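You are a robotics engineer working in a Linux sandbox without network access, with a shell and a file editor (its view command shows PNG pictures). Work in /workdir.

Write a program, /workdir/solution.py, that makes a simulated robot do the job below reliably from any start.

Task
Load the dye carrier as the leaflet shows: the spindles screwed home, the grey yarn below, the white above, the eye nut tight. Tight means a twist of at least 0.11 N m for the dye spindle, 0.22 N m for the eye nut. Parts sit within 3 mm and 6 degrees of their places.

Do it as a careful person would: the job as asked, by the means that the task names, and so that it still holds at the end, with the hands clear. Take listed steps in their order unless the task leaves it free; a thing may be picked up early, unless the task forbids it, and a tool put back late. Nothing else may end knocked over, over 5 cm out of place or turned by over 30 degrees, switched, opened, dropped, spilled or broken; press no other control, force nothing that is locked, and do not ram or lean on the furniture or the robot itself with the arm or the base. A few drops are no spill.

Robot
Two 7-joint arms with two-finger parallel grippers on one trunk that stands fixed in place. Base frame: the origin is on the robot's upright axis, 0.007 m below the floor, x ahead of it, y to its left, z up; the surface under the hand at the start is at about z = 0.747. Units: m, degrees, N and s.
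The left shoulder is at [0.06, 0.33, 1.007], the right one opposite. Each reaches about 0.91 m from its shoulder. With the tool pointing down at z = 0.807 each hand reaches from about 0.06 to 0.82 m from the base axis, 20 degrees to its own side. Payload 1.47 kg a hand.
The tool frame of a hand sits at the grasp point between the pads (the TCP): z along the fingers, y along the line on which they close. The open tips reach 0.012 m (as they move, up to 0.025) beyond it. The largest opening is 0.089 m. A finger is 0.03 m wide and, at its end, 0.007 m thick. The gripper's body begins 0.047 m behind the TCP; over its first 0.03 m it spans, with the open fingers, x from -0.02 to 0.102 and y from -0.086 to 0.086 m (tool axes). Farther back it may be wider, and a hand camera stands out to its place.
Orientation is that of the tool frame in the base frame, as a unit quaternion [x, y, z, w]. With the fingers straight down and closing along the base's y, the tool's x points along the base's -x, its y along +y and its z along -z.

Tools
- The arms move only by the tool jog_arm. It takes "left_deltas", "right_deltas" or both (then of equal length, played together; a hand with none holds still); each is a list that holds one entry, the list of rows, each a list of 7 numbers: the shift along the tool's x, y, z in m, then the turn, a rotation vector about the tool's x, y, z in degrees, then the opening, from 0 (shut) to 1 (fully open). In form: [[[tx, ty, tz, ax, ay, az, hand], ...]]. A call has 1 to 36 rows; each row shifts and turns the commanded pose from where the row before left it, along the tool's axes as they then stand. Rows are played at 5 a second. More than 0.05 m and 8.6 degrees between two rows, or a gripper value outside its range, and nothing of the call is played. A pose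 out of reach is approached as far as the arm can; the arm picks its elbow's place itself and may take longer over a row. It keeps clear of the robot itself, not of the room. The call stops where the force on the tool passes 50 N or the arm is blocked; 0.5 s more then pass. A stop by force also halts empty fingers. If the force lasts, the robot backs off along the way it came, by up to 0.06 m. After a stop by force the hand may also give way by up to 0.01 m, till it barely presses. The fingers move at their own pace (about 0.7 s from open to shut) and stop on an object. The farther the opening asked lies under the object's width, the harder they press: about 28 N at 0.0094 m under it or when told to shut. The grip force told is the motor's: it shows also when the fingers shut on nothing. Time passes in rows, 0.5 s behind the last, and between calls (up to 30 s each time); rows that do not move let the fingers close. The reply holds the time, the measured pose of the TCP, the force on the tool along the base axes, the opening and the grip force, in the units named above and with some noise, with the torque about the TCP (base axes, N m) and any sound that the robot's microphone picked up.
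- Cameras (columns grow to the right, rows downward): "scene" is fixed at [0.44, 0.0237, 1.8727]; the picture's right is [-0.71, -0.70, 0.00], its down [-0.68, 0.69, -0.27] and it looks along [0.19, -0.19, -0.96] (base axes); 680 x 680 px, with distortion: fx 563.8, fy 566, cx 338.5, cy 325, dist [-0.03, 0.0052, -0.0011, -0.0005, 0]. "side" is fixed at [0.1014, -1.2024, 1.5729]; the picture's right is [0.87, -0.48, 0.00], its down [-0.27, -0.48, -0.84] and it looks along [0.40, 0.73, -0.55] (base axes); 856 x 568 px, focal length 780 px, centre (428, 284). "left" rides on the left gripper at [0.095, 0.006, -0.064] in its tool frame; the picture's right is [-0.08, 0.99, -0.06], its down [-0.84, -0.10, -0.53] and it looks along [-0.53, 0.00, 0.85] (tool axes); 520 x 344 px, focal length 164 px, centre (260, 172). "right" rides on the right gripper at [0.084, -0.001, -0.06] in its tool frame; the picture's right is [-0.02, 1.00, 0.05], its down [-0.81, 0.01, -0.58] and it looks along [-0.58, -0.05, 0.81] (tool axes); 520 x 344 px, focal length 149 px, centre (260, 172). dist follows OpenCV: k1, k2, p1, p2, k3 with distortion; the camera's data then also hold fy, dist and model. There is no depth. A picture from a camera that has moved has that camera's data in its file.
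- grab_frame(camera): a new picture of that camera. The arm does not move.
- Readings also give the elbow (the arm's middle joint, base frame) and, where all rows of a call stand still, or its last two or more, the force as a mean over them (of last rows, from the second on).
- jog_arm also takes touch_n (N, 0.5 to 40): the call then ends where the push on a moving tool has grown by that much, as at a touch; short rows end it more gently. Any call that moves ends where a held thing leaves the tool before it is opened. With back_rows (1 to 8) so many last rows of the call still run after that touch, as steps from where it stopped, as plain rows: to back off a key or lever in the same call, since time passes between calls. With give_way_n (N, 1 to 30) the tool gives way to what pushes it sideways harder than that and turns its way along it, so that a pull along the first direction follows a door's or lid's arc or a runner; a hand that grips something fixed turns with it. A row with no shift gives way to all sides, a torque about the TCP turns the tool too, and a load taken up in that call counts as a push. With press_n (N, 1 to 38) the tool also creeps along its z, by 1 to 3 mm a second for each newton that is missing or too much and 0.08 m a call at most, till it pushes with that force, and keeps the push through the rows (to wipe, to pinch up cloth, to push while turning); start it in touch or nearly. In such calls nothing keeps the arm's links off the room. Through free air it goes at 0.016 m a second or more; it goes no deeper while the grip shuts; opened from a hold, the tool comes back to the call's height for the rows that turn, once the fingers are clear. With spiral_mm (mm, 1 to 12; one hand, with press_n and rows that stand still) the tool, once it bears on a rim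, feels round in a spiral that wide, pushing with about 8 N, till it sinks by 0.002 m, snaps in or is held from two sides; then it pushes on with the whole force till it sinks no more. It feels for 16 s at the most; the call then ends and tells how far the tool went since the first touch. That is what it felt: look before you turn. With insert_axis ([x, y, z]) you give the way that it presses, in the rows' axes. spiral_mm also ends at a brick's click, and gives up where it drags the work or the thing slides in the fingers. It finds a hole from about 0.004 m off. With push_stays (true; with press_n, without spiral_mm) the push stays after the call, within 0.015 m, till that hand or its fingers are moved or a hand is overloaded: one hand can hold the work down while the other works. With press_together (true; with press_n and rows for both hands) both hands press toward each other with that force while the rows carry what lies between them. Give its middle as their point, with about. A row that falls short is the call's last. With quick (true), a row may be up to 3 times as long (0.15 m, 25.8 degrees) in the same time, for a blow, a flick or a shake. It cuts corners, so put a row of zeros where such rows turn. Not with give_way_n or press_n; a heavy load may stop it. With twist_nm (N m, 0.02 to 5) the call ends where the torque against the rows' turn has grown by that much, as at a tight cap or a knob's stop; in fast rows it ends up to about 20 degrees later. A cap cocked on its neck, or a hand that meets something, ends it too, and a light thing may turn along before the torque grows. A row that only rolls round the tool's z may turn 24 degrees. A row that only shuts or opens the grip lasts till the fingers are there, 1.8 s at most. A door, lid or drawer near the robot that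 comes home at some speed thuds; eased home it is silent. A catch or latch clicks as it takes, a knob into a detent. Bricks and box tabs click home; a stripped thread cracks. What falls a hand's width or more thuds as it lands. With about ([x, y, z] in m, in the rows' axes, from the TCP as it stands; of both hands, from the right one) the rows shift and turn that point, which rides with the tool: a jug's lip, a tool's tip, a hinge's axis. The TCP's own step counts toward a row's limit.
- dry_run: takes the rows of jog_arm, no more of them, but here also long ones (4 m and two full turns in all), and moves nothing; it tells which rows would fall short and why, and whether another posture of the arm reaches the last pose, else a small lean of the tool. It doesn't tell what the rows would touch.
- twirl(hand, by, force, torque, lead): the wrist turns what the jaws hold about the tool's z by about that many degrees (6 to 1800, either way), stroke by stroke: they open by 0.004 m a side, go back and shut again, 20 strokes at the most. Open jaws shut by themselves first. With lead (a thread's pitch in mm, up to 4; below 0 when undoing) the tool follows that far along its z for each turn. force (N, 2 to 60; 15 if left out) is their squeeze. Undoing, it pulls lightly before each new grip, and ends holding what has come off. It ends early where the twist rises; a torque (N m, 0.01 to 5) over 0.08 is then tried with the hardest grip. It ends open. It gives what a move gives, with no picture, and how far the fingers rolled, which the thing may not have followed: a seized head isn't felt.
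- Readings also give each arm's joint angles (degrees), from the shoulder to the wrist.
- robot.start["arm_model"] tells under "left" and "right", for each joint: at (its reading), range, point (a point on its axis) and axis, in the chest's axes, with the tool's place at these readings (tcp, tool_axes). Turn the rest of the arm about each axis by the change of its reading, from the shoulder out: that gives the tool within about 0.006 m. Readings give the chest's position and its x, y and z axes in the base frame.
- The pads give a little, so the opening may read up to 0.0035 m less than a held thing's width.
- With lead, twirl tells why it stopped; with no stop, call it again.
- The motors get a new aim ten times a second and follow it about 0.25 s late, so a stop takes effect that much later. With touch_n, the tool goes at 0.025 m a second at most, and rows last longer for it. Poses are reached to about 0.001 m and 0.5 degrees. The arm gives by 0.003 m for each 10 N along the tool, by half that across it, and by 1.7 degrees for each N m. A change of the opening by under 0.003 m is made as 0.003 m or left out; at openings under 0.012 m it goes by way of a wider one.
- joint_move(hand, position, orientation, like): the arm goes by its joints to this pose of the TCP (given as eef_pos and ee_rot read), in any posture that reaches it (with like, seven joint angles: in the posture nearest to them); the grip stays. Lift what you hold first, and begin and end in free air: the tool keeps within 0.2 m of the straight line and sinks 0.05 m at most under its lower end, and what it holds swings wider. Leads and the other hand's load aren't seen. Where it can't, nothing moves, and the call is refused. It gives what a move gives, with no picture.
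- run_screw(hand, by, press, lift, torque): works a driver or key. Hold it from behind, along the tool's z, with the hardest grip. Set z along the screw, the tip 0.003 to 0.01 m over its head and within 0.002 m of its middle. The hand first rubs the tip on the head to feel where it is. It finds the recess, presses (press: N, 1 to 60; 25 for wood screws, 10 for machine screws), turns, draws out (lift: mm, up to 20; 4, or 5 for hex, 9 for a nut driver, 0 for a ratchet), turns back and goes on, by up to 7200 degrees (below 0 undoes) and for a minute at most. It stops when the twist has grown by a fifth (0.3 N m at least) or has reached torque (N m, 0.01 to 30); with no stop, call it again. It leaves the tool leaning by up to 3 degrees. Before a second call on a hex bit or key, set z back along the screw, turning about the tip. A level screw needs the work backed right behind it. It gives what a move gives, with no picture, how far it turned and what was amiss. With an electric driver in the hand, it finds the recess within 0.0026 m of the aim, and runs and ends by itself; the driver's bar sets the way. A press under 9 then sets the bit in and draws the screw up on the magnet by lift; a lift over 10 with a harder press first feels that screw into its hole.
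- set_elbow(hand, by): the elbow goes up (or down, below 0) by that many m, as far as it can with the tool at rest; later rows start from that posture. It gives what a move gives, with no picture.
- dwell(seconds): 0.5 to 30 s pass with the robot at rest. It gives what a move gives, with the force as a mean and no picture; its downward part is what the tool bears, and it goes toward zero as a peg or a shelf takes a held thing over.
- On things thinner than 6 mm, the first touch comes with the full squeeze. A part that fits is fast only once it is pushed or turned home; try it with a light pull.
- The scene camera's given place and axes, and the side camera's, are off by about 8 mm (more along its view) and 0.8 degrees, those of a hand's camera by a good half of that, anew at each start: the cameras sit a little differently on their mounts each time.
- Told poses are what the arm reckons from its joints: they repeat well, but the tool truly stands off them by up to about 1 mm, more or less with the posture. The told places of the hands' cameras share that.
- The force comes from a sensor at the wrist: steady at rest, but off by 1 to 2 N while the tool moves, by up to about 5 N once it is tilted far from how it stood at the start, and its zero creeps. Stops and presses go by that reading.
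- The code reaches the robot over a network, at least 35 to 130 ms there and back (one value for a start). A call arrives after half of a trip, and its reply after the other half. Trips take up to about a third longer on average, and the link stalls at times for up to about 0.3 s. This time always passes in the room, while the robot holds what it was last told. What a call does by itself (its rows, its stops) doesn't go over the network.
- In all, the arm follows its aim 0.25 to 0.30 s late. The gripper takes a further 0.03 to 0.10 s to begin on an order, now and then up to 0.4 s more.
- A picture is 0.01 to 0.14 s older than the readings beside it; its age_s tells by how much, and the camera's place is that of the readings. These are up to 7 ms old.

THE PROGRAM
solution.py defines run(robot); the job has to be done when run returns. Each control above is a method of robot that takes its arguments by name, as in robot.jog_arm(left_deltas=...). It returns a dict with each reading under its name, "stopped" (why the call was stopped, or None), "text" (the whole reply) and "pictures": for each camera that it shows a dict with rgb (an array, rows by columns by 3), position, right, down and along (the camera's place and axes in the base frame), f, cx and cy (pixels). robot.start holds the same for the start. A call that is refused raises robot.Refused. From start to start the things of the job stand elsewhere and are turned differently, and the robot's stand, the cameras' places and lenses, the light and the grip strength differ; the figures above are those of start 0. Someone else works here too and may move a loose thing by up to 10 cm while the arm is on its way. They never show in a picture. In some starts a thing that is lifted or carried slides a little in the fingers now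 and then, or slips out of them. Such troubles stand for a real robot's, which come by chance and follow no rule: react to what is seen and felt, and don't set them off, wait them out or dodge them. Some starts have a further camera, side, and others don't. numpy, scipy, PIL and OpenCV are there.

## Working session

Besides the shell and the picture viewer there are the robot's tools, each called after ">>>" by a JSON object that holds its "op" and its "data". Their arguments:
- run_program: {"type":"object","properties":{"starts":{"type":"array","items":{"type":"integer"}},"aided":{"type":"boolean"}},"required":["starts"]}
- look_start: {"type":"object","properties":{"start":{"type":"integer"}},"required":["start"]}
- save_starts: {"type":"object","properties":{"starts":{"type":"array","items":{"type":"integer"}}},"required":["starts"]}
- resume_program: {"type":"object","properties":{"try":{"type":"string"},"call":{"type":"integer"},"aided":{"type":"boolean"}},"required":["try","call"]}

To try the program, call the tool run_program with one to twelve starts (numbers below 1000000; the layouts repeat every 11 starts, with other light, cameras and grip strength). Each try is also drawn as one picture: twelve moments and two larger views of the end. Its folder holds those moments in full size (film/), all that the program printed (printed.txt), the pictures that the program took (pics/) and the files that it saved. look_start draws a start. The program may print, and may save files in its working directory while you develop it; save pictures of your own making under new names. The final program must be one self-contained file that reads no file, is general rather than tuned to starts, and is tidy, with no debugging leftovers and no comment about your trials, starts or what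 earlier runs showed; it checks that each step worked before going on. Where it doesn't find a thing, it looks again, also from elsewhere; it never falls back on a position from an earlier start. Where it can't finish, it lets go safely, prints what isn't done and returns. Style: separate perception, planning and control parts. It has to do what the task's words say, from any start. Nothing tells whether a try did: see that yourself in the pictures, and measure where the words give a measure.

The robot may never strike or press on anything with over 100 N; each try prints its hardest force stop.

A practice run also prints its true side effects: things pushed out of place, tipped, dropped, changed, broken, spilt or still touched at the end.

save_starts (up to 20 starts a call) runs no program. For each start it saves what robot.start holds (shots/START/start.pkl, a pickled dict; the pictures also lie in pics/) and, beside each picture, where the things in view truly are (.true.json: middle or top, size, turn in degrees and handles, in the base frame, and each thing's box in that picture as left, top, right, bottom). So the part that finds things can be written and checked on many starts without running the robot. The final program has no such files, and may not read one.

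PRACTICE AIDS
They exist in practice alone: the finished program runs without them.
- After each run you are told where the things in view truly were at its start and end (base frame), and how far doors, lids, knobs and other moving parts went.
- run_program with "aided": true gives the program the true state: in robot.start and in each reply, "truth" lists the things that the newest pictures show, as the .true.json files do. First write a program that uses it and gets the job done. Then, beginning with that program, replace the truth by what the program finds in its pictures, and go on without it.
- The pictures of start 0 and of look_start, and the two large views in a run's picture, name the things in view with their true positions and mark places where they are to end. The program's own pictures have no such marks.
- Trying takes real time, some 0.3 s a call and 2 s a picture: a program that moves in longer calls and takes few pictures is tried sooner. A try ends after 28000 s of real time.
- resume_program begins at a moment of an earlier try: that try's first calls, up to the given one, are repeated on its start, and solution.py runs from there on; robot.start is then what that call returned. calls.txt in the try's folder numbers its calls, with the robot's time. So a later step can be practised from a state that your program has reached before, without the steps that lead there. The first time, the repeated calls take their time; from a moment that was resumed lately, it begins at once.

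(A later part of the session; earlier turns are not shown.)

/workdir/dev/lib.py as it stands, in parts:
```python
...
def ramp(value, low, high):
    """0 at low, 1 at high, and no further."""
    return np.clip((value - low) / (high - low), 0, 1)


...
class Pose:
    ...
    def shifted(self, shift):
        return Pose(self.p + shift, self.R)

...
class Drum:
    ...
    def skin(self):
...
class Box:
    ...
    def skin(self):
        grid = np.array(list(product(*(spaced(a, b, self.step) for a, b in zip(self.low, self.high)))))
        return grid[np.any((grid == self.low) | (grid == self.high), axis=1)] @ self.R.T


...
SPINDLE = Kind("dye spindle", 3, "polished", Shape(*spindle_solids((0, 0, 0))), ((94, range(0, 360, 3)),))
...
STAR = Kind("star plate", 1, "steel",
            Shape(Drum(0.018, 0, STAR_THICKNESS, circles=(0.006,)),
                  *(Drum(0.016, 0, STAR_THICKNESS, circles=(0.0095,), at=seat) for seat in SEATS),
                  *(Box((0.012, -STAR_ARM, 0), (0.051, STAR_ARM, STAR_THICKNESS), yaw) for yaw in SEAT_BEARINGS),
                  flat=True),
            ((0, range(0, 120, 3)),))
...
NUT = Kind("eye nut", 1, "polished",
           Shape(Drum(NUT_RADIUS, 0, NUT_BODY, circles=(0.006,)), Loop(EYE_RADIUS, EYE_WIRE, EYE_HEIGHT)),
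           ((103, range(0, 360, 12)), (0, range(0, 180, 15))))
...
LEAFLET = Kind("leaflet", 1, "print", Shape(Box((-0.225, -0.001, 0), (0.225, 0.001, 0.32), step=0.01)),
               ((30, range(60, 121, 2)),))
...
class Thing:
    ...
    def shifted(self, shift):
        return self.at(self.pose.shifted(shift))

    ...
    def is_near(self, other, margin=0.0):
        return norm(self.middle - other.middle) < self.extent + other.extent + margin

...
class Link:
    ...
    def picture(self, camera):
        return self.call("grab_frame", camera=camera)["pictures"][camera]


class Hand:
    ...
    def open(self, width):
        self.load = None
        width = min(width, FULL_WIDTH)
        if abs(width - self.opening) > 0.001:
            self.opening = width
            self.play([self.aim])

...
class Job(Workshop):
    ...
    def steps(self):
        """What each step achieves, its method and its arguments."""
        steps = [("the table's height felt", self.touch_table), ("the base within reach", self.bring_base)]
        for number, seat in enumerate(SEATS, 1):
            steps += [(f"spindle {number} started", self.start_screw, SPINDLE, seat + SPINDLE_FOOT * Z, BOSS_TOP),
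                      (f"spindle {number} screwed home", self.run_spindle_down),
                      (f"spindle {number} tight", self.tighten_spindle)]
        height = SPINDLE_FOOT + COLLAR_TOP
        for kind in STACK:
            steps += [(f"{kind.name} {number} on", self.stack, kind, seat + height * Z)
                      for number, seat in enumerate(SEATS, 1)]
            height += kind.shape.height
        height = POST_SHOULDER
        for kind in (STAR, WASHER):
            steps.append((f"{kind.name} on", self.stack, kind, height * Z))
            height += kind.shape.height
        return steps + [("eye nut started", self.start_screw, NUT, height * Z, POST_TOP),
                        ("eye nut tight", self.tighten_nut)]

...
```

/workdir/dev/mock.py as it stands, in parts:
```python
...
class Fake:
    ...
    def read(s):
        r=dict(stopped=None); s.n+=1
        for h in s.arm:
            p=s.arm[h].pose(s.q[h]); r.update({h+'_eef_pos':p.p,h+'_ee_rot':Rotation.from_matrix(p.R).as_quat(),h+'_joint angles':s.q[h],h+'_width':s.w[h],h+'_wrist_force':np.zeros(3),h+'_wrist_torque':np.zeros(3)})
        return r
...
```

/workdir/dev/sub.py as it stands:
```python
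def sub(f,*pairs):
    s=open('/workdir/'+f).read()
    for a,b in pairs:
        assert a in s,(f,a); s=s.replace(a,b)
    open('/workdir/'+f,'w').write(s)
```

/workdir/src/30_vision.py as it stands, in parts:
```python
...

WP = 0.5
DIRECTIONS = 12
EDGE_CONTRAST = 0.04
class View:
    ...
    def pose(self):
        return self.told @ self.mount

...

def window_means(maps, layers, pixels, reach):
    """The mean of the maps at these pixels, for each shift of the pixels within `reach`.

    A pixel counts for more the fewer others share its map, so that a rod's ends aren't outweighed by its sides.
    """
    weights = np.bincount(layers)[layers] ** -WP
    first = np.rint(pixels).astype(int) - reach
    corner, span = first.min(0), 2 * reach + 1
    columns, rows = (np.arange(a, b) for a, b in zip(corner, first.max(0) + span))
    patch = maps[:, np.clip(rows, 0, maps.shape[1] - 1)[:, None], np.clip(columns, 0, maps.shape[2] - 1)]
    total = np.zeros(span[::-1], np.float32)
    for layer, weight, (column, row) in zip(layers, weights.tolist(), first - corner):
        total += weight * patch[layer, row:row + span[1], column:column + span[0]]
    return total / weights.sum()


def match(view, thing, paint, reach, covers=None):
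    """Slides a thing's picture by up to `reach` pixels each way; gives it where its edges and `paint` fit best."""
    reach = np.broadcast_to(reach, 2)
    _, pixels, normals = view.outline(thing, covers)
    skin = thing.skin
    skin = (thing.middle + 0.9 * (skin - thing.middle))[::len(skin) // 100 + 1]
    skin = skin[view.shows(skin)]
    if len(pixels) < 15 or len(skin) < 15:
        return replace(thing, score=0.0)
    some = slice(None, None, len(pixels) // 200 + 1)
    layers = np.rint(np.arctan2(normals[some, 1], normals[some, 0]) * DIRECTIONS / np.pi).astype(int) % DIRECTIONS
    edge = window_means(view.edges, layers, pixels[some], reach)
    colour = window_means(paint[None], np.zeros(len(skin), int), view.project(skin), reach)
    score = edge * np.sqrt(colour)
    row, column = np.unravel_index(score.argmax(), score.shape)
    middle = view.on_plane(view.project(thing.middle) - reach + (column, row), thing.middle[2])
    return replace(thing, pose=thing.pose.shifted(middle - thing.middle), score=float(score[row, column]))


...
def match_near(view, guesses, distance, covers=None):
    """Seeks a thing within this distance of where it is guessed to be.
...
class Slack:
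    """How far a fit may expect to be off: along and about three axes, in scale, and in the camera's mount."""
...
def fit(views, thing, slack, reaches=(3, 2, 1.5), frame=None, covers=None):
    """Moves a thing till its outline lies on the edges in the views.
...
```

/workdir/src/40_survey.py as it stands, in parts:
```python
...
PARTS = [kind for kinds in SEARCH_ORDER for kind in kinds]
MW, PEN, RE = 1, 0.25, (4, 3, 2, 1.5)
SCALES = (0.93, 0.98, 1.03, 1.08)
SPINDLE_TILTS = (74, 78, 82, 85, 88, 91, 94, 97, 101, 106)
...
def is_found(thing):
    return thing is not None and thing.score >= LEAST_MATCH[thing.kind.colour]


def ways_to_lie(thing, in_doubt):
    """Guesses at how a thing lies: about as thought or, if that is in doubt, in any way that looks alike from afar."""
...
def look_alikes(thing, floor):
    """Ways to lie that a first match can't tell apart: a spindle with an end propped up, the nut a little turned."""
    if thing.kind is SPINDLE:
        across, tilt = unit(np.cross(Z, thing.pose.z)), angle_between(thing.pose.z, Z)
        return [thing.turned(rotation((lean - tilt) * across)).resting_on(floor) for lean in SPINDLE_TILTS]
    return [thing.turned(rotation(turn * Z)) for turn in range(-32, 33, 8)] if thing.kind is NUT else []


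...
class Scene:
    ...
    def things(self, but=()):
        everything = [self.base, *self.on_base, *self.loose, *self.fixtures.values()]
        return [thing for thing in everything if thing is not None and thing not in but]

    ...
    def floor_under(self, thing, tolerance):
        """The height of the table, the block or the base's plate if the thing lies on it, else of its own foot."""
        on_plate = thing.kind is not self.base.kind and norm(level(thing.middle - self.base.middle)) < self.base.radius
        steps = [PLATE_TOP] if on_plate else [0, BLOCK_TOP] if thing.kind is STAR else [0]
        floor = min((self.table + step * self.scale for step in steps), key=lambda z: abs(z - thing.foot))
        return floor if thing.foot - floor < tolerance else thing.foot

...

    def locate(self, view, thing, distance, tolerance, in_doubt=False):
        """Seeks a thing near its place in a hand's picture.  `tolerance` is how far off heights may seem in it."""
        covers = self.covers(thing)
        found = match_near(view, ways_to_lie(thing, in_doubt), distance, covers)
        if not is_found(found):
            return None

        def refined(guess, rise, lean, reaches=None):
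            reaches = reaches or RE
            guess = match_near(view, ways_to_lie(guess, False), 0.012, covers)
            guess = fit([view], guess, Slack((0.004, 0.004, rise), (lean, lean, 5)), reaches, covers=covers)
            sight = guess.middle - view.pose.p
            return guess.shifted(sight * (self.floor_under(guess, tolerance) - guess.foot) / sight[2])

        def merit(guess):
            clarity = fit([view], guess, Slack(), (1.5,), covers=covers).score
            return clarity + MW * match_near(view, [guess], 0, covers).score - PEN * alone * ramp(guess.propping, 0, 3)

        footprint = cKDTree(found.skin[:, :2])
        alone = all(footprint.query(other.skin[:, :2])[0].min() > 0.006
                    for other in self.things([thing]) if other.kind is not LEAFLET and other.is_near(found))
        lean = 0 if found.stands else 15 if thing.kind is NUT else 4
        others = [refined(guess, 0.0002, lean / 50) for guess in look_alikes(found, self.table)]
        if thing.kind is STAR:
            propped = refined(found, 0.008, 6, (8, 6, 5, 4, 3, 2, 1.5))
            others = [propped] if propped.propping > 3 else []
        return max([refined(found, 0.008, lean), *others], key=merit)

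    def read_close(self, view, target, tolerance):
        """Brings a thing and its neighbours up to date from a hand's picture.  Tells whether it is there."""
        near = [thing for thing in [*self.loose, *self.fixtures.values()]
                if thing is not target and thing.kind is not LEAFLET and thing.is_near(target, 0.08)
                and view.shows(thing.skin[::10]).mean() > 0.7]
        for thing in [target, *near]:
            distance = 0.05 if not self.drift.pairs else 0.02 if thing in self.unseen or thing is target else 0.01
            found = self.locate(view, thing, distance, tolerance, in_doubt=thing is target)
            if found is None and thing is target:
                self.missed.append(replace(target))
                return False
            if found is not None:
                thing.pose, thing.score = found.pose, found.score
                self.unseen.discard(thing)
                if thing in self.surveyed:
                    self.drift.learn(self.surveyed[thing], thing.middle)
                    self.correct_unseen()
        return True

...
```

```bash
cd /workdir && python3 - <<'P'
exec(open('dev/sub.py').read())
s=open('src/30_vision.py').read(); o=open('/tmp/src_027/30_vision.py').read()
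cut=lambda t:t[t.index('def window_means'):t.index('def match(')]
open('src/30_vision.py','w').write(s.replace(cut(s),cut(o)).replace('WP = 0.5\n',''))
s=open('src/40_survey.py').read()
a,b=s.index('    def locate(self'),s.index('    def read_close')
s=s[:a]+'''    def lies_alone(self, thing, place):
        """Whether a thing, if it were at this place, would have nothing under it to prop it up."""
        footprint = cKDTree(place.skin[:, :2])
        return all(footprint.query(other.skin[:, :2])[0].min() > 0.006
                   for other in self.things([thing]) if other.kind is not LEAFLET and other.is_near(place))

    def locate(self, view, thing, distance, tolerance, in_doubt=False):
        """Seeks a thing near its place in a hand's picture.  `tolerance` is how far off heights may seem in it."""
        covers = self.covers(thing)
        found = match_near(view, ways_to_lie(thing, in_doubt), distance, covers)
        if not is_found(found):
            return None
        doubt = 0.25 * self.lies_alone(thing, found)

        def refined(guess, rise, lean, reaches=(2, 1.5) if thing.kind is SPINDLE else (4, 3, 2, 1.5)):
            guess = match_near(view, ways_to_lie(guess, False), 0.012, covers)
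            guess = fit([view], guess, Slack((0.004, 0.004, rise), (lean, lean, 5)), reaches, covers=covers)
            sight = guess.middle - view.pose.p
            return guess.shifted(sight * (self.floor_under(guess, tolerance) - guess.foot) / sight[2])

        def merit(guess):
            clarity = fit([view], guess, Slack(), (1.5,), covers=covers).score
            return clarity + match_near(view, [guess], 0, covers).score - doubt * ramp(guess.propping, 0, 3)

        lean = 0 if found.stands else 15 if thing.kind is NUT else 4
        others = [refined(guess, 0.0002, lean / 50) for guess in look_alikes(found, self.table)]
        if thing.kind is STAR:
            propped = refined(found, 0.008, 6, (8, 6, 5, 4, 3, 2, 1.5))
            others = [propped] if propped.propping > 3 else []
        return max([refined(found, 0.008, lean), *others], key=merit)

'''+s[b:]
open('src/40_survey.py','w').write(s.replace('MW, PEN, RE = 1, 0.25, (4, 3, 2, 1.5)\n',''))
P
./build.sh; python3 dev/t_spin.py | head -2; ./tm 28 23 113 127 | grep -v PIC; ./tm 28 30 147 183 | grep -v PIC
```

```text
T 59 lat,ax,z,tilt,sc med [0.33 0.57 0.5  0.02 0.81] p90 [1.2 1.2 0.8 0.4] max [3.2 2.9 1.3 1. ] minsc 0.45
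n 22 lat,ax,z,tilt,sc med [1.04 0.86 0.65 0.24 0.79] p90 [2.8 2.  3.5 3.9] max [3.8 2.6 9.1 9. ] minsc 0.64
115 226.2 l fetch/pass_over/move 0.4606 -0.1616 1.0696 F -0.1 0.4 -0.6 w 0.0348 q7 -128.4 
116 229.4 l fetch/pass_over/feel 0.4597 -0.1611 1.0242 F 0.1 0.0 -0.5 w 0.0348 q7 -128.0 
117 230.6 l pass_over/grip/shuts_on 0.4597 -0.1608 1.0244 F 0.1 1.3 -0.3 w 0.0151 q7 -128.0 
118 231.5 r fetch/pass_over/open 0.4603 -0.1778 0.9476 F -0.1 0.5 0.1 w 0.0348 q7 29.2 
119 232.5 r fetch/pass_over/move 0.4599 -0.2375 0.9469 F -0.2 0.7 0.0 w 0.0348 q7 29.3 
   LOAD dye spindle d [0.8, 0.0, -1.1] rot -0.1 sc=0.87
   LOAD dye spindle d [-1.8, 0.0, 3.0] rot 1.5 sc=0.93
   BASE True  m=[0.5245, 0.0452, 0.8323] yaw=-1.1  sc=0.95 moved [-0.8, 0.1, 0.0]
125 247.4 l start_screw/poise/move 0.5799 0.0465 0.9177 F 0.2 0.0 -0.1 w 0.0151 q7 166.9 
126 248.2 l poise/settle/move 0.5801 0.0463 0.9094 F 0.0 -0.1 -0.3 w 0.0151 q7 166.9 
127 251.5 l start_screw/feel 0.5803 0.0466 0.8884 F 0.2 0.4 -0.1 w 0.0151 q7 166.8 
MISHAP the dye spindle didn't meet its thread
149 307.0 r fetch/pass_over/move 0.4012 0.1609 1.0664 F -0.4 -0.1 -0.4 w 0.0368 q7 -125.1 
150 309.5 r fetch/pass_over/feel 0.4006 0.1603 1.0216 F -0.4 -0.2 -0.3 w 0.0368 q7 -124.9 
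151 311.3 r pass_over/grip/shuts_on 0.4006 0.161 1.0214 F 0.4 -2.3 1.4 w 0.0168 q7 -125.0 
152 312.3 l fetch/pass_over/open 0.4 0.1782 0.934 F 0.5 -0.2 0.0 w 0.0368 q7 23.9 
153 313.5 l fetch/pass_over/move 0.3994 0.2379 0.9342 F 0.6 -0.2 -0.1 w 0.0368 q7 23.7 
   LOAD dye spindle d [-1.7, 0.0, 2.6] rot 1.9 sc=0.91
   LOAD dye spindle d [-2.4, -0.0, 2.2] rot 1.7 sc=0.87
   BASE True  m=[0.4424, -0.1327, 0.8289] yaw=47.3  sc=0.95 moved [-0.4, -0.1, 0.0]
159 322.3 r start_screw/poise/move 0.482 -0.0865 0.9239 F -0.1 -0.1 -0.2 w 0.0168 q7 -166.9 
160 323.1 r poise/settle/move 0.4822 -0.0867 0.9146 F -0.2 0.0 -0.3 w 0.0168 q7 -166.9 
161 326.5 r start_screw/feel 0.4816 -0.0859 0.8937 F -0.1 -0.2 -0.3 w 0.0168 q7 -166.8 
MISHAP the dye spindle didn't meet its thread
166 340.6 r let_go/lay_down/move 0.6799 -0.2384 0.8803 F -0.9 -0.5 -1.5 w 0.0168 q7 -122.8 
167 342.5 r let_go/lay_down/feel 0.6798 -0.2381 0.8574 F -0.2 -0.2 -1.0 w 0.0168 q7 -124.5  ST 7: TOUCH
168 343.5 r let_go/lay_down/move 0.6797 -0.2382 0.8992 F -0.2 -0.6 -2.0 w 0.0168 q7 -121.0 
   LOAD dye spindle d [4.7, 0.0, 1.3] rot 0.9 sc=0.15
172 349.9 r let_go/lay_down/move 0.4045 0.1932 0.8773 F 0.0 -0.4 -1.5 w 0.0168 q7 -122.3 
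173 351.7 r let_go/lay_down/feel 0.4046 0.1935 0.8576 F -0.3 -0.5 -0.8 w 0.0168 q7 -123.6  ST 6: TOUCH
174 352.7 r let_go/lay_down/move 0.4045 0.1928 0.8967 F -0.3 -0.4 -1.9 w 0.0168 q7 -120.6 
   LOAD dye spindle d [-13.7, -0.0, 9.8] rot -12.4 sc=0.23
178 359.3 r let_go/lay_down/move 0.3996 -0.5006 0.8905 F -0.4 0.0 -1.7 w 0.0168 q7 -147.5 
179 362.1 r let_go/lay_down/feel 0.3998 -0.5002 0.8472 F -0.1 0.0 -1.5 w 0.0168 q7 -151.3  ST 11: TOUCH
180 363.2 r let_go/lay_down/move 0.3995 -0.5006 0.9102 F 0.3 -0.1 -1.9 w 0.0168 q7 -145.9 
   LOAD dye spindle d [-11.1, -0.0, -11.2] rot -15.1 sc=0.84
MISHAP there is no place for the dye spindle
```

```bash
cd /workdir && ./t 28 28 | awk '/^[0-9]/{c=$1} c>=322&&c<=385' | grep -v "swing\|joint_move\|/open\|grip" | sed 's/run_spindle_down/rsd/; s/ TRUE.*//; s/the torque grew by the amount asked/TORQUE/' | cut -c1-150 | awk 'NR<=34 || NR%3==0'; ./t 28 28 | awk '/^[0-9]/{c=$1} c>=600&&c<=700' | grep -c wrench/turn;  ./tm 28 25 556 562
```

```text
326 PIC 32 right pass_over/note_load/look
   LOAD dye spindle d [-2.1, -0.0, 1.9] rot 0.1 sc=0.88
329 PIC 33 right start_screw/bring_over/look
   LOAD dye spindle d [-0.2, -0.0, 0.0] rot -0.0 sc=0.86
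   BASE True  m=[0.4956, 0.0706, 0.8327] yaw=30.9  s=1.0219 sc=0.83 moved [-0.3, 1.5, 0.0]
330 648.0 r start_screw/poise/move 0.4973 0.0074 0.924 F 0.2 -0.2 0.0 T 0.05 0.01 -0.01 w 0.016 q7 -160.9 
331 648.9 r poise/settle/move 0.4969 0.0073 0.9147 F 0.2 -0.4 0.2 T 0.08 0.03 -0.01 w 0.016 q7 -160.8 
332 651.3 r start_screw/feel 0.4978 0.0075 0.9054 F 0.5 -0.2 0.3 T 0.13 -0.03 0.0 w 0.016 q7 -160.8  ST 9: TOUCH
333 659.2 r start_screw/turn 0.4968 0.0064 0.9022 F -5.7 -3.6 4.8 T -0.09 0.16 0.02 w 0.016 q7 129.9 
334 661.4 r start_screw/is_held_fast 0.4968 0.0065 0.9022 F -5.8 -3.6 0.2 T 0.02 0.01 0.02 w 0.016 q7 130.2  ST 6: TOUCH
CHECKPOINT 334 step 9 rsd 
336 664.2 r rsd/reach_top/move 0.4964 0.0079 0.902 F 0.1 -0.3 0.1 T 0.08 0.01 -0.01 w 0.0285 q7 130.3 
337 667.4 r rsd/roll 0.4962 0.0082 0.9023 F -0.3 -0.1 0.7 T 0.06 -0.04 0.0 w 0.0285 q7 -155.5 
339 672.8 r rsd/roll 0.4968 0.0066 0.901 F 0.3 -1.4 0.4 T 0.03 -0.01 -0.03 w 0.016 q7 154.4 
341 677.2 r rsd/roll 0.4966 0.0074 0.9013 F 0.2 -0.5 0.2 T 0.1 0.02 -0.01 w 0.0285 q7 -154.1 
343 683.4 r rsd/roll 0.4967 0.0067 0.9001 F 0.9 -1.4 0.2 T 0.06 0.05 0.01 w 0.0164 q7 153.7 
345 687.8 r rsd/roll 0.4968 0.0065 0.8997 F 0.2 -0.5 0.2 T 0.09 0.03 -0.01 w 0.0285 q7 -154.0 
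347 693.0 r rsd/roll 0.4967 0.0065 0.8981 F -1.5 -3.2 0.4 T 0.07 0.01 0.01 w 0.0164 q7 154.0 
349 697.6 r rsd/roll 0.4961 0.0075 0.8983 F 0.1 -0.5 0.3 T 0.09 0.0 -0.01 w 0.0285 q7 -153.9 
351 700.0 r rsd/roll 0.4965 0.0065 0.8979 F 0.3 -2.0 0.5 T 0.07 0.05 0.02 w 0.016 q7 -123.4  ST 3: TORQUE
353 702.0 r rsd/roll 0.4962 0.0068 0.8979 F 0.3 -0.3 0.0 T 0.06 0.04 -0.01 w 0.0285 q7 -164.4 
355 704.1 r rsd/roll 0.4964 0.0064 0.8978 F 0.1 -0.5 0.8 T 0.07 0.0 0.02 w 0.0164 q7 -145.1  ST 3: TORQUE
357 706.1 r rsd/check_height/move 0.496 0.0063 0.9548 F 0.4 -0.4 -0.2 T 0.09 0.05 0.0 w 0.0285 q7 -145.6 
359 707.9 r _to2/touch/move 0.4968 0.0072 0.9484 F -0.1 -0.6 0.3 T 0.11 -0.01 0.0 w 0.0 q7 -145.5 
360 710.4 r _to2/touch/feel 0.4973 0.0069 0.9364 F 0.1 -0.7 1.0 T 0.09 0.05 0.0 w 0.0 q7 -145.4  ST 9: TOUCH
361 711.5 r _to2/touch/move 0.4963 0.0069 0.9983 F 0.1 -0.5 0.0 T 0.1 0.01 0.0 w 0.0 q7 -145.8 
   TOUCH [0.4966, 0.0072, 0.9102] rise 1.9
CHECKPOINT 361 step 10 tighten_spindle 
368 PIC 34 left tighten_spindle/look
   BASE True  m=[0.4948, 0.0704, 0.8327] yaw=31.4  s=1.0219 sc=0.79 moved [-0.8, -0.2, 0.0]
369 730.2 l tighten_spindle/move 0.4492 -0.0466 0.8412 F 1.5 -0.1 -1.1 T 0.09 -0.04 0.16 w 0.0503 q7 139.9 
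370 733.9 l tighten_spindle/feel 0.4858 -0.0049 0.7915 F 1.3 -0.1 -1.2 T 0.1 -0.05 0.14 w 0.0503 q7 143.7 
372 735.7 l tighten_spindle/wrench/turn 0.4858 -0.0049 0.7916 F 3.9 -1.9 -1.0 T 0.08 0.01 0.05 w 0.0331 q7 144.2 
373 736.5 l tighten_spindle/wrench/turn 0.4854 -0.0045 0.7916 F 3.7 -2.4 -0.8 T 0.09 0.02 0.1 w 0.0331 q7 144.7 
375 738.1 l tighten_spindle/wrench/turn 0.4846 -0.0036 0.7916 F 3.3 -1.7 -1.0 T 0.08 -0.04 0.04 w 0.0331 q7 145.8 
378 740.5 l tighten_spindle/wrench/turn 0.4834 -0.0023 0.7916 F 1.3 0.2 -0.9 T 0.05 -0.03 0.12 w 0.0331 q7 147.7 
381 742.9 l tighten_spindle/wrench/turn 0.4826 -0.0011 0.7914 F 1.2 -0.2 -0.8 T 0.05 -0.03 0.16 w 0.0331 q7 149.7 
384 745.4 l tighten_spindle/wrench/turn 0.4818 0.0007 0.7915 F 0.9 0.4 -1.0 T 0.03 -0.08 0.05 w 0.0331 q7 152.3 
38
559 PIC 64 left pick/look_from/look
   SEE True white package m=[0.7814, 0.0707, 0.7574] yaw=-0.0  sc=0.92 moved [-0.7, -1.0, 0.0] err [-0.6, -1.3, 0.4]
560 994.7 l pick/descend/move 0.7746 0.0735 0.8385 F -0.2 0.1 1.6 w 0.0697 q7 -0.1 
561 995.5 l pick/descend/move 0.7718 0.0737 0.8315 F -0.2 0.5 0.2 w 0.0697 q7 0.0 
562 998.3 l pick/descend/feel 0.7771 0.072 0.7795 F -0.3 0.1 -0.1 w 0.0697 q7 0.1 
MISHAP the left hand fell short of its aim
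```

```bash
cd /workdir && cat > dev/twists.py <<'P'
import glob,re,sys,numpy as np
fin=[]
for f in sorted(glob.glob(f'/workdir/runs/{sys.argv[1]}_*/trace.txt')):
    out=[]; cur=None; prev=None; axis=None; q=None; last=[]
    for l in open(f):
        m=re.match(r'\s+TOUCH (\[.*\]) rise (\S+)',l)
        if m: axis=np.array(eval(m[1]))
        if l.startswith('CHECKPOINT') and 'step' in l:
            if cur: out.append(' '.join(cur[:1]+cur[1:][-6:]))
            if last: fin.append(last[-2:]); last=[]
            cur=None; step=l
        w=l.split()
        if len(w)<18 or w[7]!='F': continue
        p,F,T=(np.array(w[a:a+3],float) for a in(4,8,12))
        if w[3].endswith('run_spindle_down/roll') and float(w[16])<.02: last.append(round(abs(float(w[18])-q)))
        q=float(w[18])
        tw=(T+np.cross(p-axis,F))[2] if axis is not None and 'spindle' in step else T[2]
        if 'wrench/grip' in w[3]: cur=[f'i{prev*100:.0f}']
        elif 'wrench' in w[3] and cur: cur.append(('' if 'turn' in w[3] else 'd')+f'{tw*100:.0f}')
        prev=tw
    print(f.split('/')[-2][9:],' | '.join(out))
print(fin)
P
python3 dev/twists.py 028
```

```text
19 i-0 8 10 15 19 21 d22 | i17 39 d-25 32 34 43 d-19 | i-1 13 18 17 22 d20 | i2 38 d1 44 d1 48 d0
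22 i19 38 34 32 38 59 d-16 | i-4 -6 8 7 9 17 d7 | i-7 14 d48 13 11 28 d39 | i0 41 d-3 46 d-4 46 d-3
23 i6 29 d-25 30 d-25 34 d-35 | i14 29 32 34 d-31 53 d-18 | i-12 3 4 11 d-24 10 d-34 | i0 36 d1 36 d1 44 d1
24 i-1 13 14 17 17 36 d-33 | i-0 17 19 16 16 35 d32
25 i2 6 7 13 13 23 d6 | i29 48 50 58 d56 | i7 d26 25 23 24 37 d35 | i4 46 d1 50 d0 53 d1
26 i2 18 21 22 d23 | i1 17 19 24 d18 44 d42 | i4 21 24 30 d30 | i-1 34 d2 43 d1 48 d2
27 i11 29 32 d32 | i3 15 21 21 19 28 d28 | i6 22 20 21 23 44 d43 | i0 25 33 37 d31 36 d34
28 i-13 1 24 d42 | i11 29 26 34 d52 52 d57 | i17 23 27 35 27 46 d50 | i0 46 d-2 49 d-2 41 d-2
29 i-3 10 8 13 18 d18 | i1 20 20 22 d12 22 d21 | i2 22 22 22 d22 25 d24 | i0 38 d3 38 d3 44 d3
30 i4 22 23 22 27 d26 | i4 23 26 d20 47 d45 | i-1 16 18 17 19 21 d22 | i2 47 d2 47 d2 53 d2
31 i11 12 10 20 26 49 d-31 | i25 31 41 41 34 55 d50 | i33 43 41 42 44 62 d57 | i0 45 d-2 45 d-1 51 d-2
32 i5 21 27 d21 39 d39 | i2 23 d20 33 d33 | i10 24 26 26 27 37 d30 | i2 39 d1 48 d1 50 d1
[[1, 9], [2, 2], [25, 2], [27, 7], [4, 1], [1, 2], [11, 1], [8, 16], [2, 2], [10, 2], [0, 7], [24, 2], [18, 7], [1, 5], [2, 2], [3, 2], [1, 2], [17, 1], [3, 2], [11, 6], [2, 2], [13, 2], [30, 19], [2, 1], [13, 15], [1, 1], [2, 2], [1, 4], [2, 3], [16, 2], [17, 5], [2, 6], [2, 3], [25, 2], [11, 2]]
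```

```bash
cd /workdir && ls && wc -l src/* && cat src/90_load.py
```

```text
__pycache__
build.sh
dev
go
mk
pics
runs
shots
sm
solution.py
src
start0
t
tm
tr
v
    18 src/00_head.py
   108 src/10_geometry.py
   280 src/20_shapes.py
   266 src/30_vision.py
   395 src/40_survey.py
   177 src/50_arm.py
   511 src/60_plan.py
   253 src/70_hand.py
   338 src/80_job.py
   283 src/90_load.py
  2629 total
# ======================================================================================================================
# Control: loading the carrier
# ======================================================================================================================

STACK = (GREY, SPACER, WHITE, CONE)
SPINDLE_TWIST, NUT_TWIST = 0.2, 0.34
ATTEMPTS = 6


def search_offsets(step):
    """Level offsets at which to try a fit: none, then two widening rounds."""
    return [np.zeros(3), *(step * heading(np.arange(0, 360, 60))), *(2 * step * heading(np.arange(15, 360, 36)))]


class Job(Workshop):
    """The steps of the leaflet.  Each of them can be begun anew after a mishap."""

    def steps(self):
        """What each step achieves, its method and its arguments."""
        steps = [("the table's height felt", self.touch_table), ("the base within reach", self.bring_base)]
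        for number, seat in enumerate(SEATS, 1):
            steps += [(f"spindle {number} started", self.start_screw, SPINDLE, seat + SPINDLE_FOOT * Z, BOSS_TOP),
                      (f"spindle {number} screwed home", self.run_spindle_down),
                      (f"spindle {number} tight", self.tighten_spindle)]
        height = SPINDLE_FOOT + COLLAR_TOP
        for kind in STACK:
            steps += [(f"{kind.name} {number} on", self.stack, kind, seat + height * Z)
                      for number, seat in enumerate(SEATS, 1)]
            height += kind.shape.height
        height = POST_SHOULDER
        for kind in (STAR, WASHER):
            steps.append((f"{kind.name} on", self.stack, kind, height * Z))
            height += kind.shape.height
        return steps + [("eye nut started", self.start_screw, NUT, height * Z, POST_TOP),
                        ("eye nut tight", self.tighten_nut)]

    def part_at(self, kind, place, yaw=0.0):
        """A part at a place of the kit's drawing, in the base's frame."""
        return Thing(kind, Pose(self.scene.scale * place, rotation(yaw * Z)), self.scene.scale)

    def check_base(self, view, held=None):
        if not self.scene.read_base(view, held):
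            raise Mishap("the base isn't where it was")

    def bring_over(self, hand, place, lowest_foot, entry):
        """Holds the load over its place and looks at both.

        Gives the pose that the load has to have with its foot at the height `entry`, and the ways in which it may sit.
        """
        scene, kind = self.scene, hand.load.kind
        yaws = SEAT_BEARINGS if kind is STAR else range(0, 360, 10)
        targets = [(0, (scene.base.pose @ self.part_at(kind, place, yaw).pose).at_height(lowest_foot)) for yaw in yaws]
        if kind in (SPINDLE, NUT):
            targets = self.planner.wound_back(hand.arm, hand.load, targets)
        cloud, lift = self.planner.cloud(), entry - lowest_foot + 0.035
        cloud = cloud[(cloud[:, 2] > lowest_foot + 0.002) & (norm(level(cloud - scene.base.point(place))) > 0.012)]
        plan = self.planner.placing(hand.arm, hand.load, hand.width, targets, lift, hand.posture, cloud)
        if plan is None:
            raise Mishap(f"the {hand.side} hand can't bring the {kind.name} to its place")
        target = scene.base.pose.inverse() @ plan.option
        self.travel(hand, plan.posture)
        view = hand.look()
        loads = hand.follow_load(view)
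        hand.load = loads[0]
        self.check_base(view, hand.held)
        return (scene.base.pose @ target).at_height(entry), loads

    @staticmethod
    def poise(hand, load, target):
        """Holds the load, taken to sit thus, just over a pose; gives the tool's height with the load at that pose."""
        hand.load, pose = load, target @ load.pose.inverse()
        hand.move(pose.shifted(0.018 * Z))
        hand.settle(pose.shifted(0.009 * Z))
        return pose.p[2]

    # Threads

    def start_screw(self, kind, place, thread_top):
        """Sets a spindle or the nut on its thread and turns it till it holds against a light pull."""
        hand = self.fetch(kind)
        top = self.scene.base.point(thread_top * Z)[2]
        target, loads = self.bring_over(hand, place, top, top)
        for offset, load in product(search_offsets(0.0015)[:7], loads):
            entry = self.poise(hand, load, target.shifted(offset))
            if not hand.feel(hand.aim.at_height(entry - 0.012), 3, CREEP):
                raise Mishap(f"the {kind.name} didn't meet its thread")
            began, axis = hand.posture, hand.held.pose.p
            hand.turn(min(hand.arm.roll_room(began)[1] - 3, 300), axis, press_n=5, twist_nm=0.15)
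            turned = hand.aim
            if hand.is_held_fast():
                hand.load = None
                self.scene.mounted.append(self.part_at(kind, place))
                return
            hand.move(turned.at_height(entry + 0.02))
            hand.roll(hand.arm.roll_sign * (began[6] - hand.posture[6]))
        raise Mishap(f"the thread of the {kind.name} didn't catch")

    def reach_top(self, top, tips, width, opening):
        """Has a hand stand over the point `top` with its open tips at the height `tips`; gives the hand."""
        for hand in self.hands:
            if norm(level(hand.pose.p - top)) < 0.008:
                hand.open(opening)
                hand.move(Pose(level(top) + hand.pose.p[2] * Z, axes(-Z, hand.aim.x)))
                return hand
        hand = self.hand_of(min(self.planner.workers, key=lambda arm: norm(top - arm.shoulder)))
        local = self.scene.base.pose.local(top)
        pose = Pose(level(top) + (tips + finger_tip(width)) * Z, axes(-Z, top - hand.arm.shoulder))
        self.check_base(self.look_from(hand, hand.arm.posture(pose.at_height(top[2] + 0.07))))
        pose = pose.shifted(level(self.scene.base.pose.apply(local) - top))
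        hand.open(opening)
        hand.settle(pose.at_height(top[2] + 0.04))
        if hand.feel(hand.aim.at_height(pose.p[2]), 4):
            raise Mishap(f"the {hand.side} fingers came down on something")
        return hand

    def check_height(self, hand, part):
        """Lifts the open hand off a screwed part and feels whether the part's top is where it belongs."""
        top = part.pose.p + part.height * Z
        hand.move(hand.aim.at_height(top[2] + 0.045))
        rise = self.touch(hand, top, 0.014) - top[2]
        if rise > 0.003:
            raise Mishap(f"the {part.kind.name} stands {rise * 1000:.0f} mm too high")

    def run_spindle_down(self):
        spindle = self.scene.on_base[-1]
        top, width = spindle.point(SPINDLE_LENGTH * Z), 2 * ROD_RADIUS * spindle.scale
        hand = self.reach_top(top, top[2] - 0.032, width, width + 0.012)
        left, stops = 360 * STUD_LENGTH * spindle.scale / THREAD_PITCH, 0
        while left > 0 and stops < 2:
            hand.roll(hand.arm.roll_room(hand.posture)[0] + 3)
            began = hand.posture
            hand.grip(width)
            stopped = hand.roll(hand.arm.roll_room(began)[1] - 3, THREAD_PITCH, twist_nm=0.07)
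            turned = abs(hand.posture[6] - began[6])
            left -= max(turned, 40)
            stops = stops + 1 if stopped and turned < 40 else 0
            hand.open(width + 0.012)
        self.check_height(hand, spindle)

    def tighten_spindle(self):
        """The thin rod slips in the pads before it is tight, so the last twist is given at the collar."""
        scene, spindle = self.scene, self.scene.on_base[-1]
        for arc in (30, 18):
            plan = self.make_room(lambda planner: planner.tightening(spindle, arc), spindle.pose.p)
            if plan is not None:
                break
        else:
            raise Mishap("there is no room to take the spindle by its collar")
        hand, grasp, planned = self.hand_of(plan.arm), plan.option, scene.base.pose
        hand.open(grasp.opening)
        self.travel(hand, plan.posture)
        self.check_base(hand.look())
        grasp, spindle = replace(grasp, pose=scene.base.pose @ planned.inverse() @ grasp.pose), scene.on_base[-1]
        hand.move(grasp.hover)
        if hand.feel(grasp.pose, 5) and hand.pose.gap(grasp.pose)[0] > 0.003:
            raise Mishap("the hand met something on its way to the collar")
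        start = hand.aim
        for _ in range(6):
            tight = hand.wrench(spindle.pose.p, grasp.width, SPINDLE_TWIST, arc, 2)
            hand.open(grasp.opening)
            hand.move(start)
            if tight:
                break
        else:
            raise Mishap("the spindle doesn't come tight")
        hand.move(grasp.hover, speed=0.08)
        if len(scene.mounted) == SPINDLE.count:
            scene.base.kind = CARRIER

    def take_eye(self, hand, width, opening):
        """Grips the nut's eye by its flat sides, whichever way it faces."""
        for _ in range(2):
            if hand.shuts_on(width):
                return
            hand.open(opening)
            hand.roll(60 if hand.arm.roll_room(hand.posture)[1] > 60 else -120)
        hand.grip(width)

    def tighten_nut(self):
        nut = self.scene.on_base[-1]
        width, opening = 2 * EYE_WIRE * nut.scale, 2 * nut.radius + 0.01
        tips = self.scene.base.point((POST_TOP + NUT_BODY) * Z)[2]
        hand = self.reach_top(nut.pose.p + (nut.height + 0.015) * Z, tips, width, opening)
        for _ in range(26):
            if hand.arm.roll_room(hand.posture)[0] < -180:
                hand.roll(-180)
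            self.take_eye(hand, width, opening)
            stopped = hand.roll(min(180, hand.arm.roll_room(hand.posture)[1]), THREAD_PITCH, 12, twist_nm=0.1)
            hand.open(opening)
            arc = min(30, hand.arm.roll_room(hand.posture)[1])
            tight = stopped and hand.wrench(nut.pose.p, width, NUT_TWIST, arc, 1)
            hand.open(opening)
            if tight:
                return self.check_height(hand, nut)
        raise Mishap("the eye nut doesn't come tight")

    # Rings

    def stack(self, kind, place):
        """Sees to it that a part sits on its spindle or on the post.  After a mishap it may be there already."""
        part = self.part_at(kind, place)
        rise = self.inspect(part) if self.lacks(kind) else None
        if rise is None:
            hand = self.fetch(kind)
            seated = self.thread_on(hand, place)
            rise = self.scene.height_on_peg(hand.look(), part)
            if rise is not None and seated:
                rise = 0
            if rise is None or rise > 0.005:
                rise = self.inspect(part)
        if rise is None or rise > 0.009:
            raise Mishap(f"the {kind.name} isn't down in its place")
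        self.scene.mounted.append(part)

    def thread_on(self, hand, place):
        """Puts the held part over its peg, and lets go as low as the peg allows, which comes up against the palm.

        Tells whether the part was felt to touch down in its place.
        """
        base, kind = self.scene.base, hand.load.kind
        seat = base.point(place)[2]
        top = base.point((SPINDLE_FOOT + SPINDLE_LENGTH if kind in STACK else POST_TOP) * Z)[2]
        deepest = max(seat, top - (hand.pose.p - hand.held.pose.p)[2] - PALM + 0.006)
        target, loads = self.bring_over(hand, place, deepest, top)
        for offset, load in product(search_offsets(0.0015 if kind in STACK else 0.001), loads):
            entry = self.poise(hand, load, target.shifted(offset))
            end = entry - (top - deepest)
            touched = (hand.feel(hand.aim.at_height(entry - 0.008), 7 if kind.shape is PACKAGE else 3.5, CREEP)
                       or hand.feel(Pose(hand.pose.p, hand.aim.R).at_height(end + 0.002), 5))
            if not touched or hand.held.foot < max(top - 0.02, seat + 0.008):
                break
            hand.move(hand.aim.at_height(entry + 0.012), speed=SLOW)
        else:
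            raise Mishap(f"the {kind.name} doesn't go on")
        if not touched and deepest == seat:
            touched = hand.feel(hand.aim.at_height(end - 0.003), 3, CREEP)
        seated = touched and hand.held.foot < seat + 0.0025
        hand.open(hand.width + 0.012)
        hand.move(hand.aim.at_height(entry + 0.04))
        return seated

    def inspect(self, part):
        """How far above its place a part sits, as seen from the side, or None if it isn't there."""
        base = self.scene.base
        middle = base.pose.apply(part.middle)
        workers = sorted(map(self.hand_of, self.planner.workers), key=self.is_parked)
        for turn, hand in product((0, 40, -40, 80, -80, 130, -130, 180), workers):
            yaw = bearing(middle - base.middle) + turn
            posture = self.planner.viewing(hand.arm, middle + 0.1 * heading(yaw), 0, yaw, 0.12)
            if posture is not None:
                view = self.look_from(hand, posture)
                self.check_base(view)
                return self.scene.height_on_peg(view, part)
        raise Mishap(f"there is no view of the place of the {part.kind.name}")

    # The whole

    def persist(self, method, *arguments):
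        """Does a step, with a fresh look at everything after each mishap; tells whether it was done."""
        for attempt in range(ATTEMPTS):
            try:
                if attempt:
                    self.withdraw()
                if attempt or self.scene.base is None:
                    self.survey()
                if self.scene.base_measured and not self.planner.workers:
                    self.bring_base()
                method(*arguments)
                return True
            except Mishap as mishap:
                print(f"Trouble: {mishap}.")
        return False

    def run(self):
        steps = self.steps()
        while steps and self.persist(*steps[0][1:]):
            steps.pop(0)
        self.persist(self.withdraw)
        print("Not done: " + ", ".join(step[0] for step in steps) + "." if steps else "The carrier is loaded.")


def run(robot):
    Job(robot).run()
```

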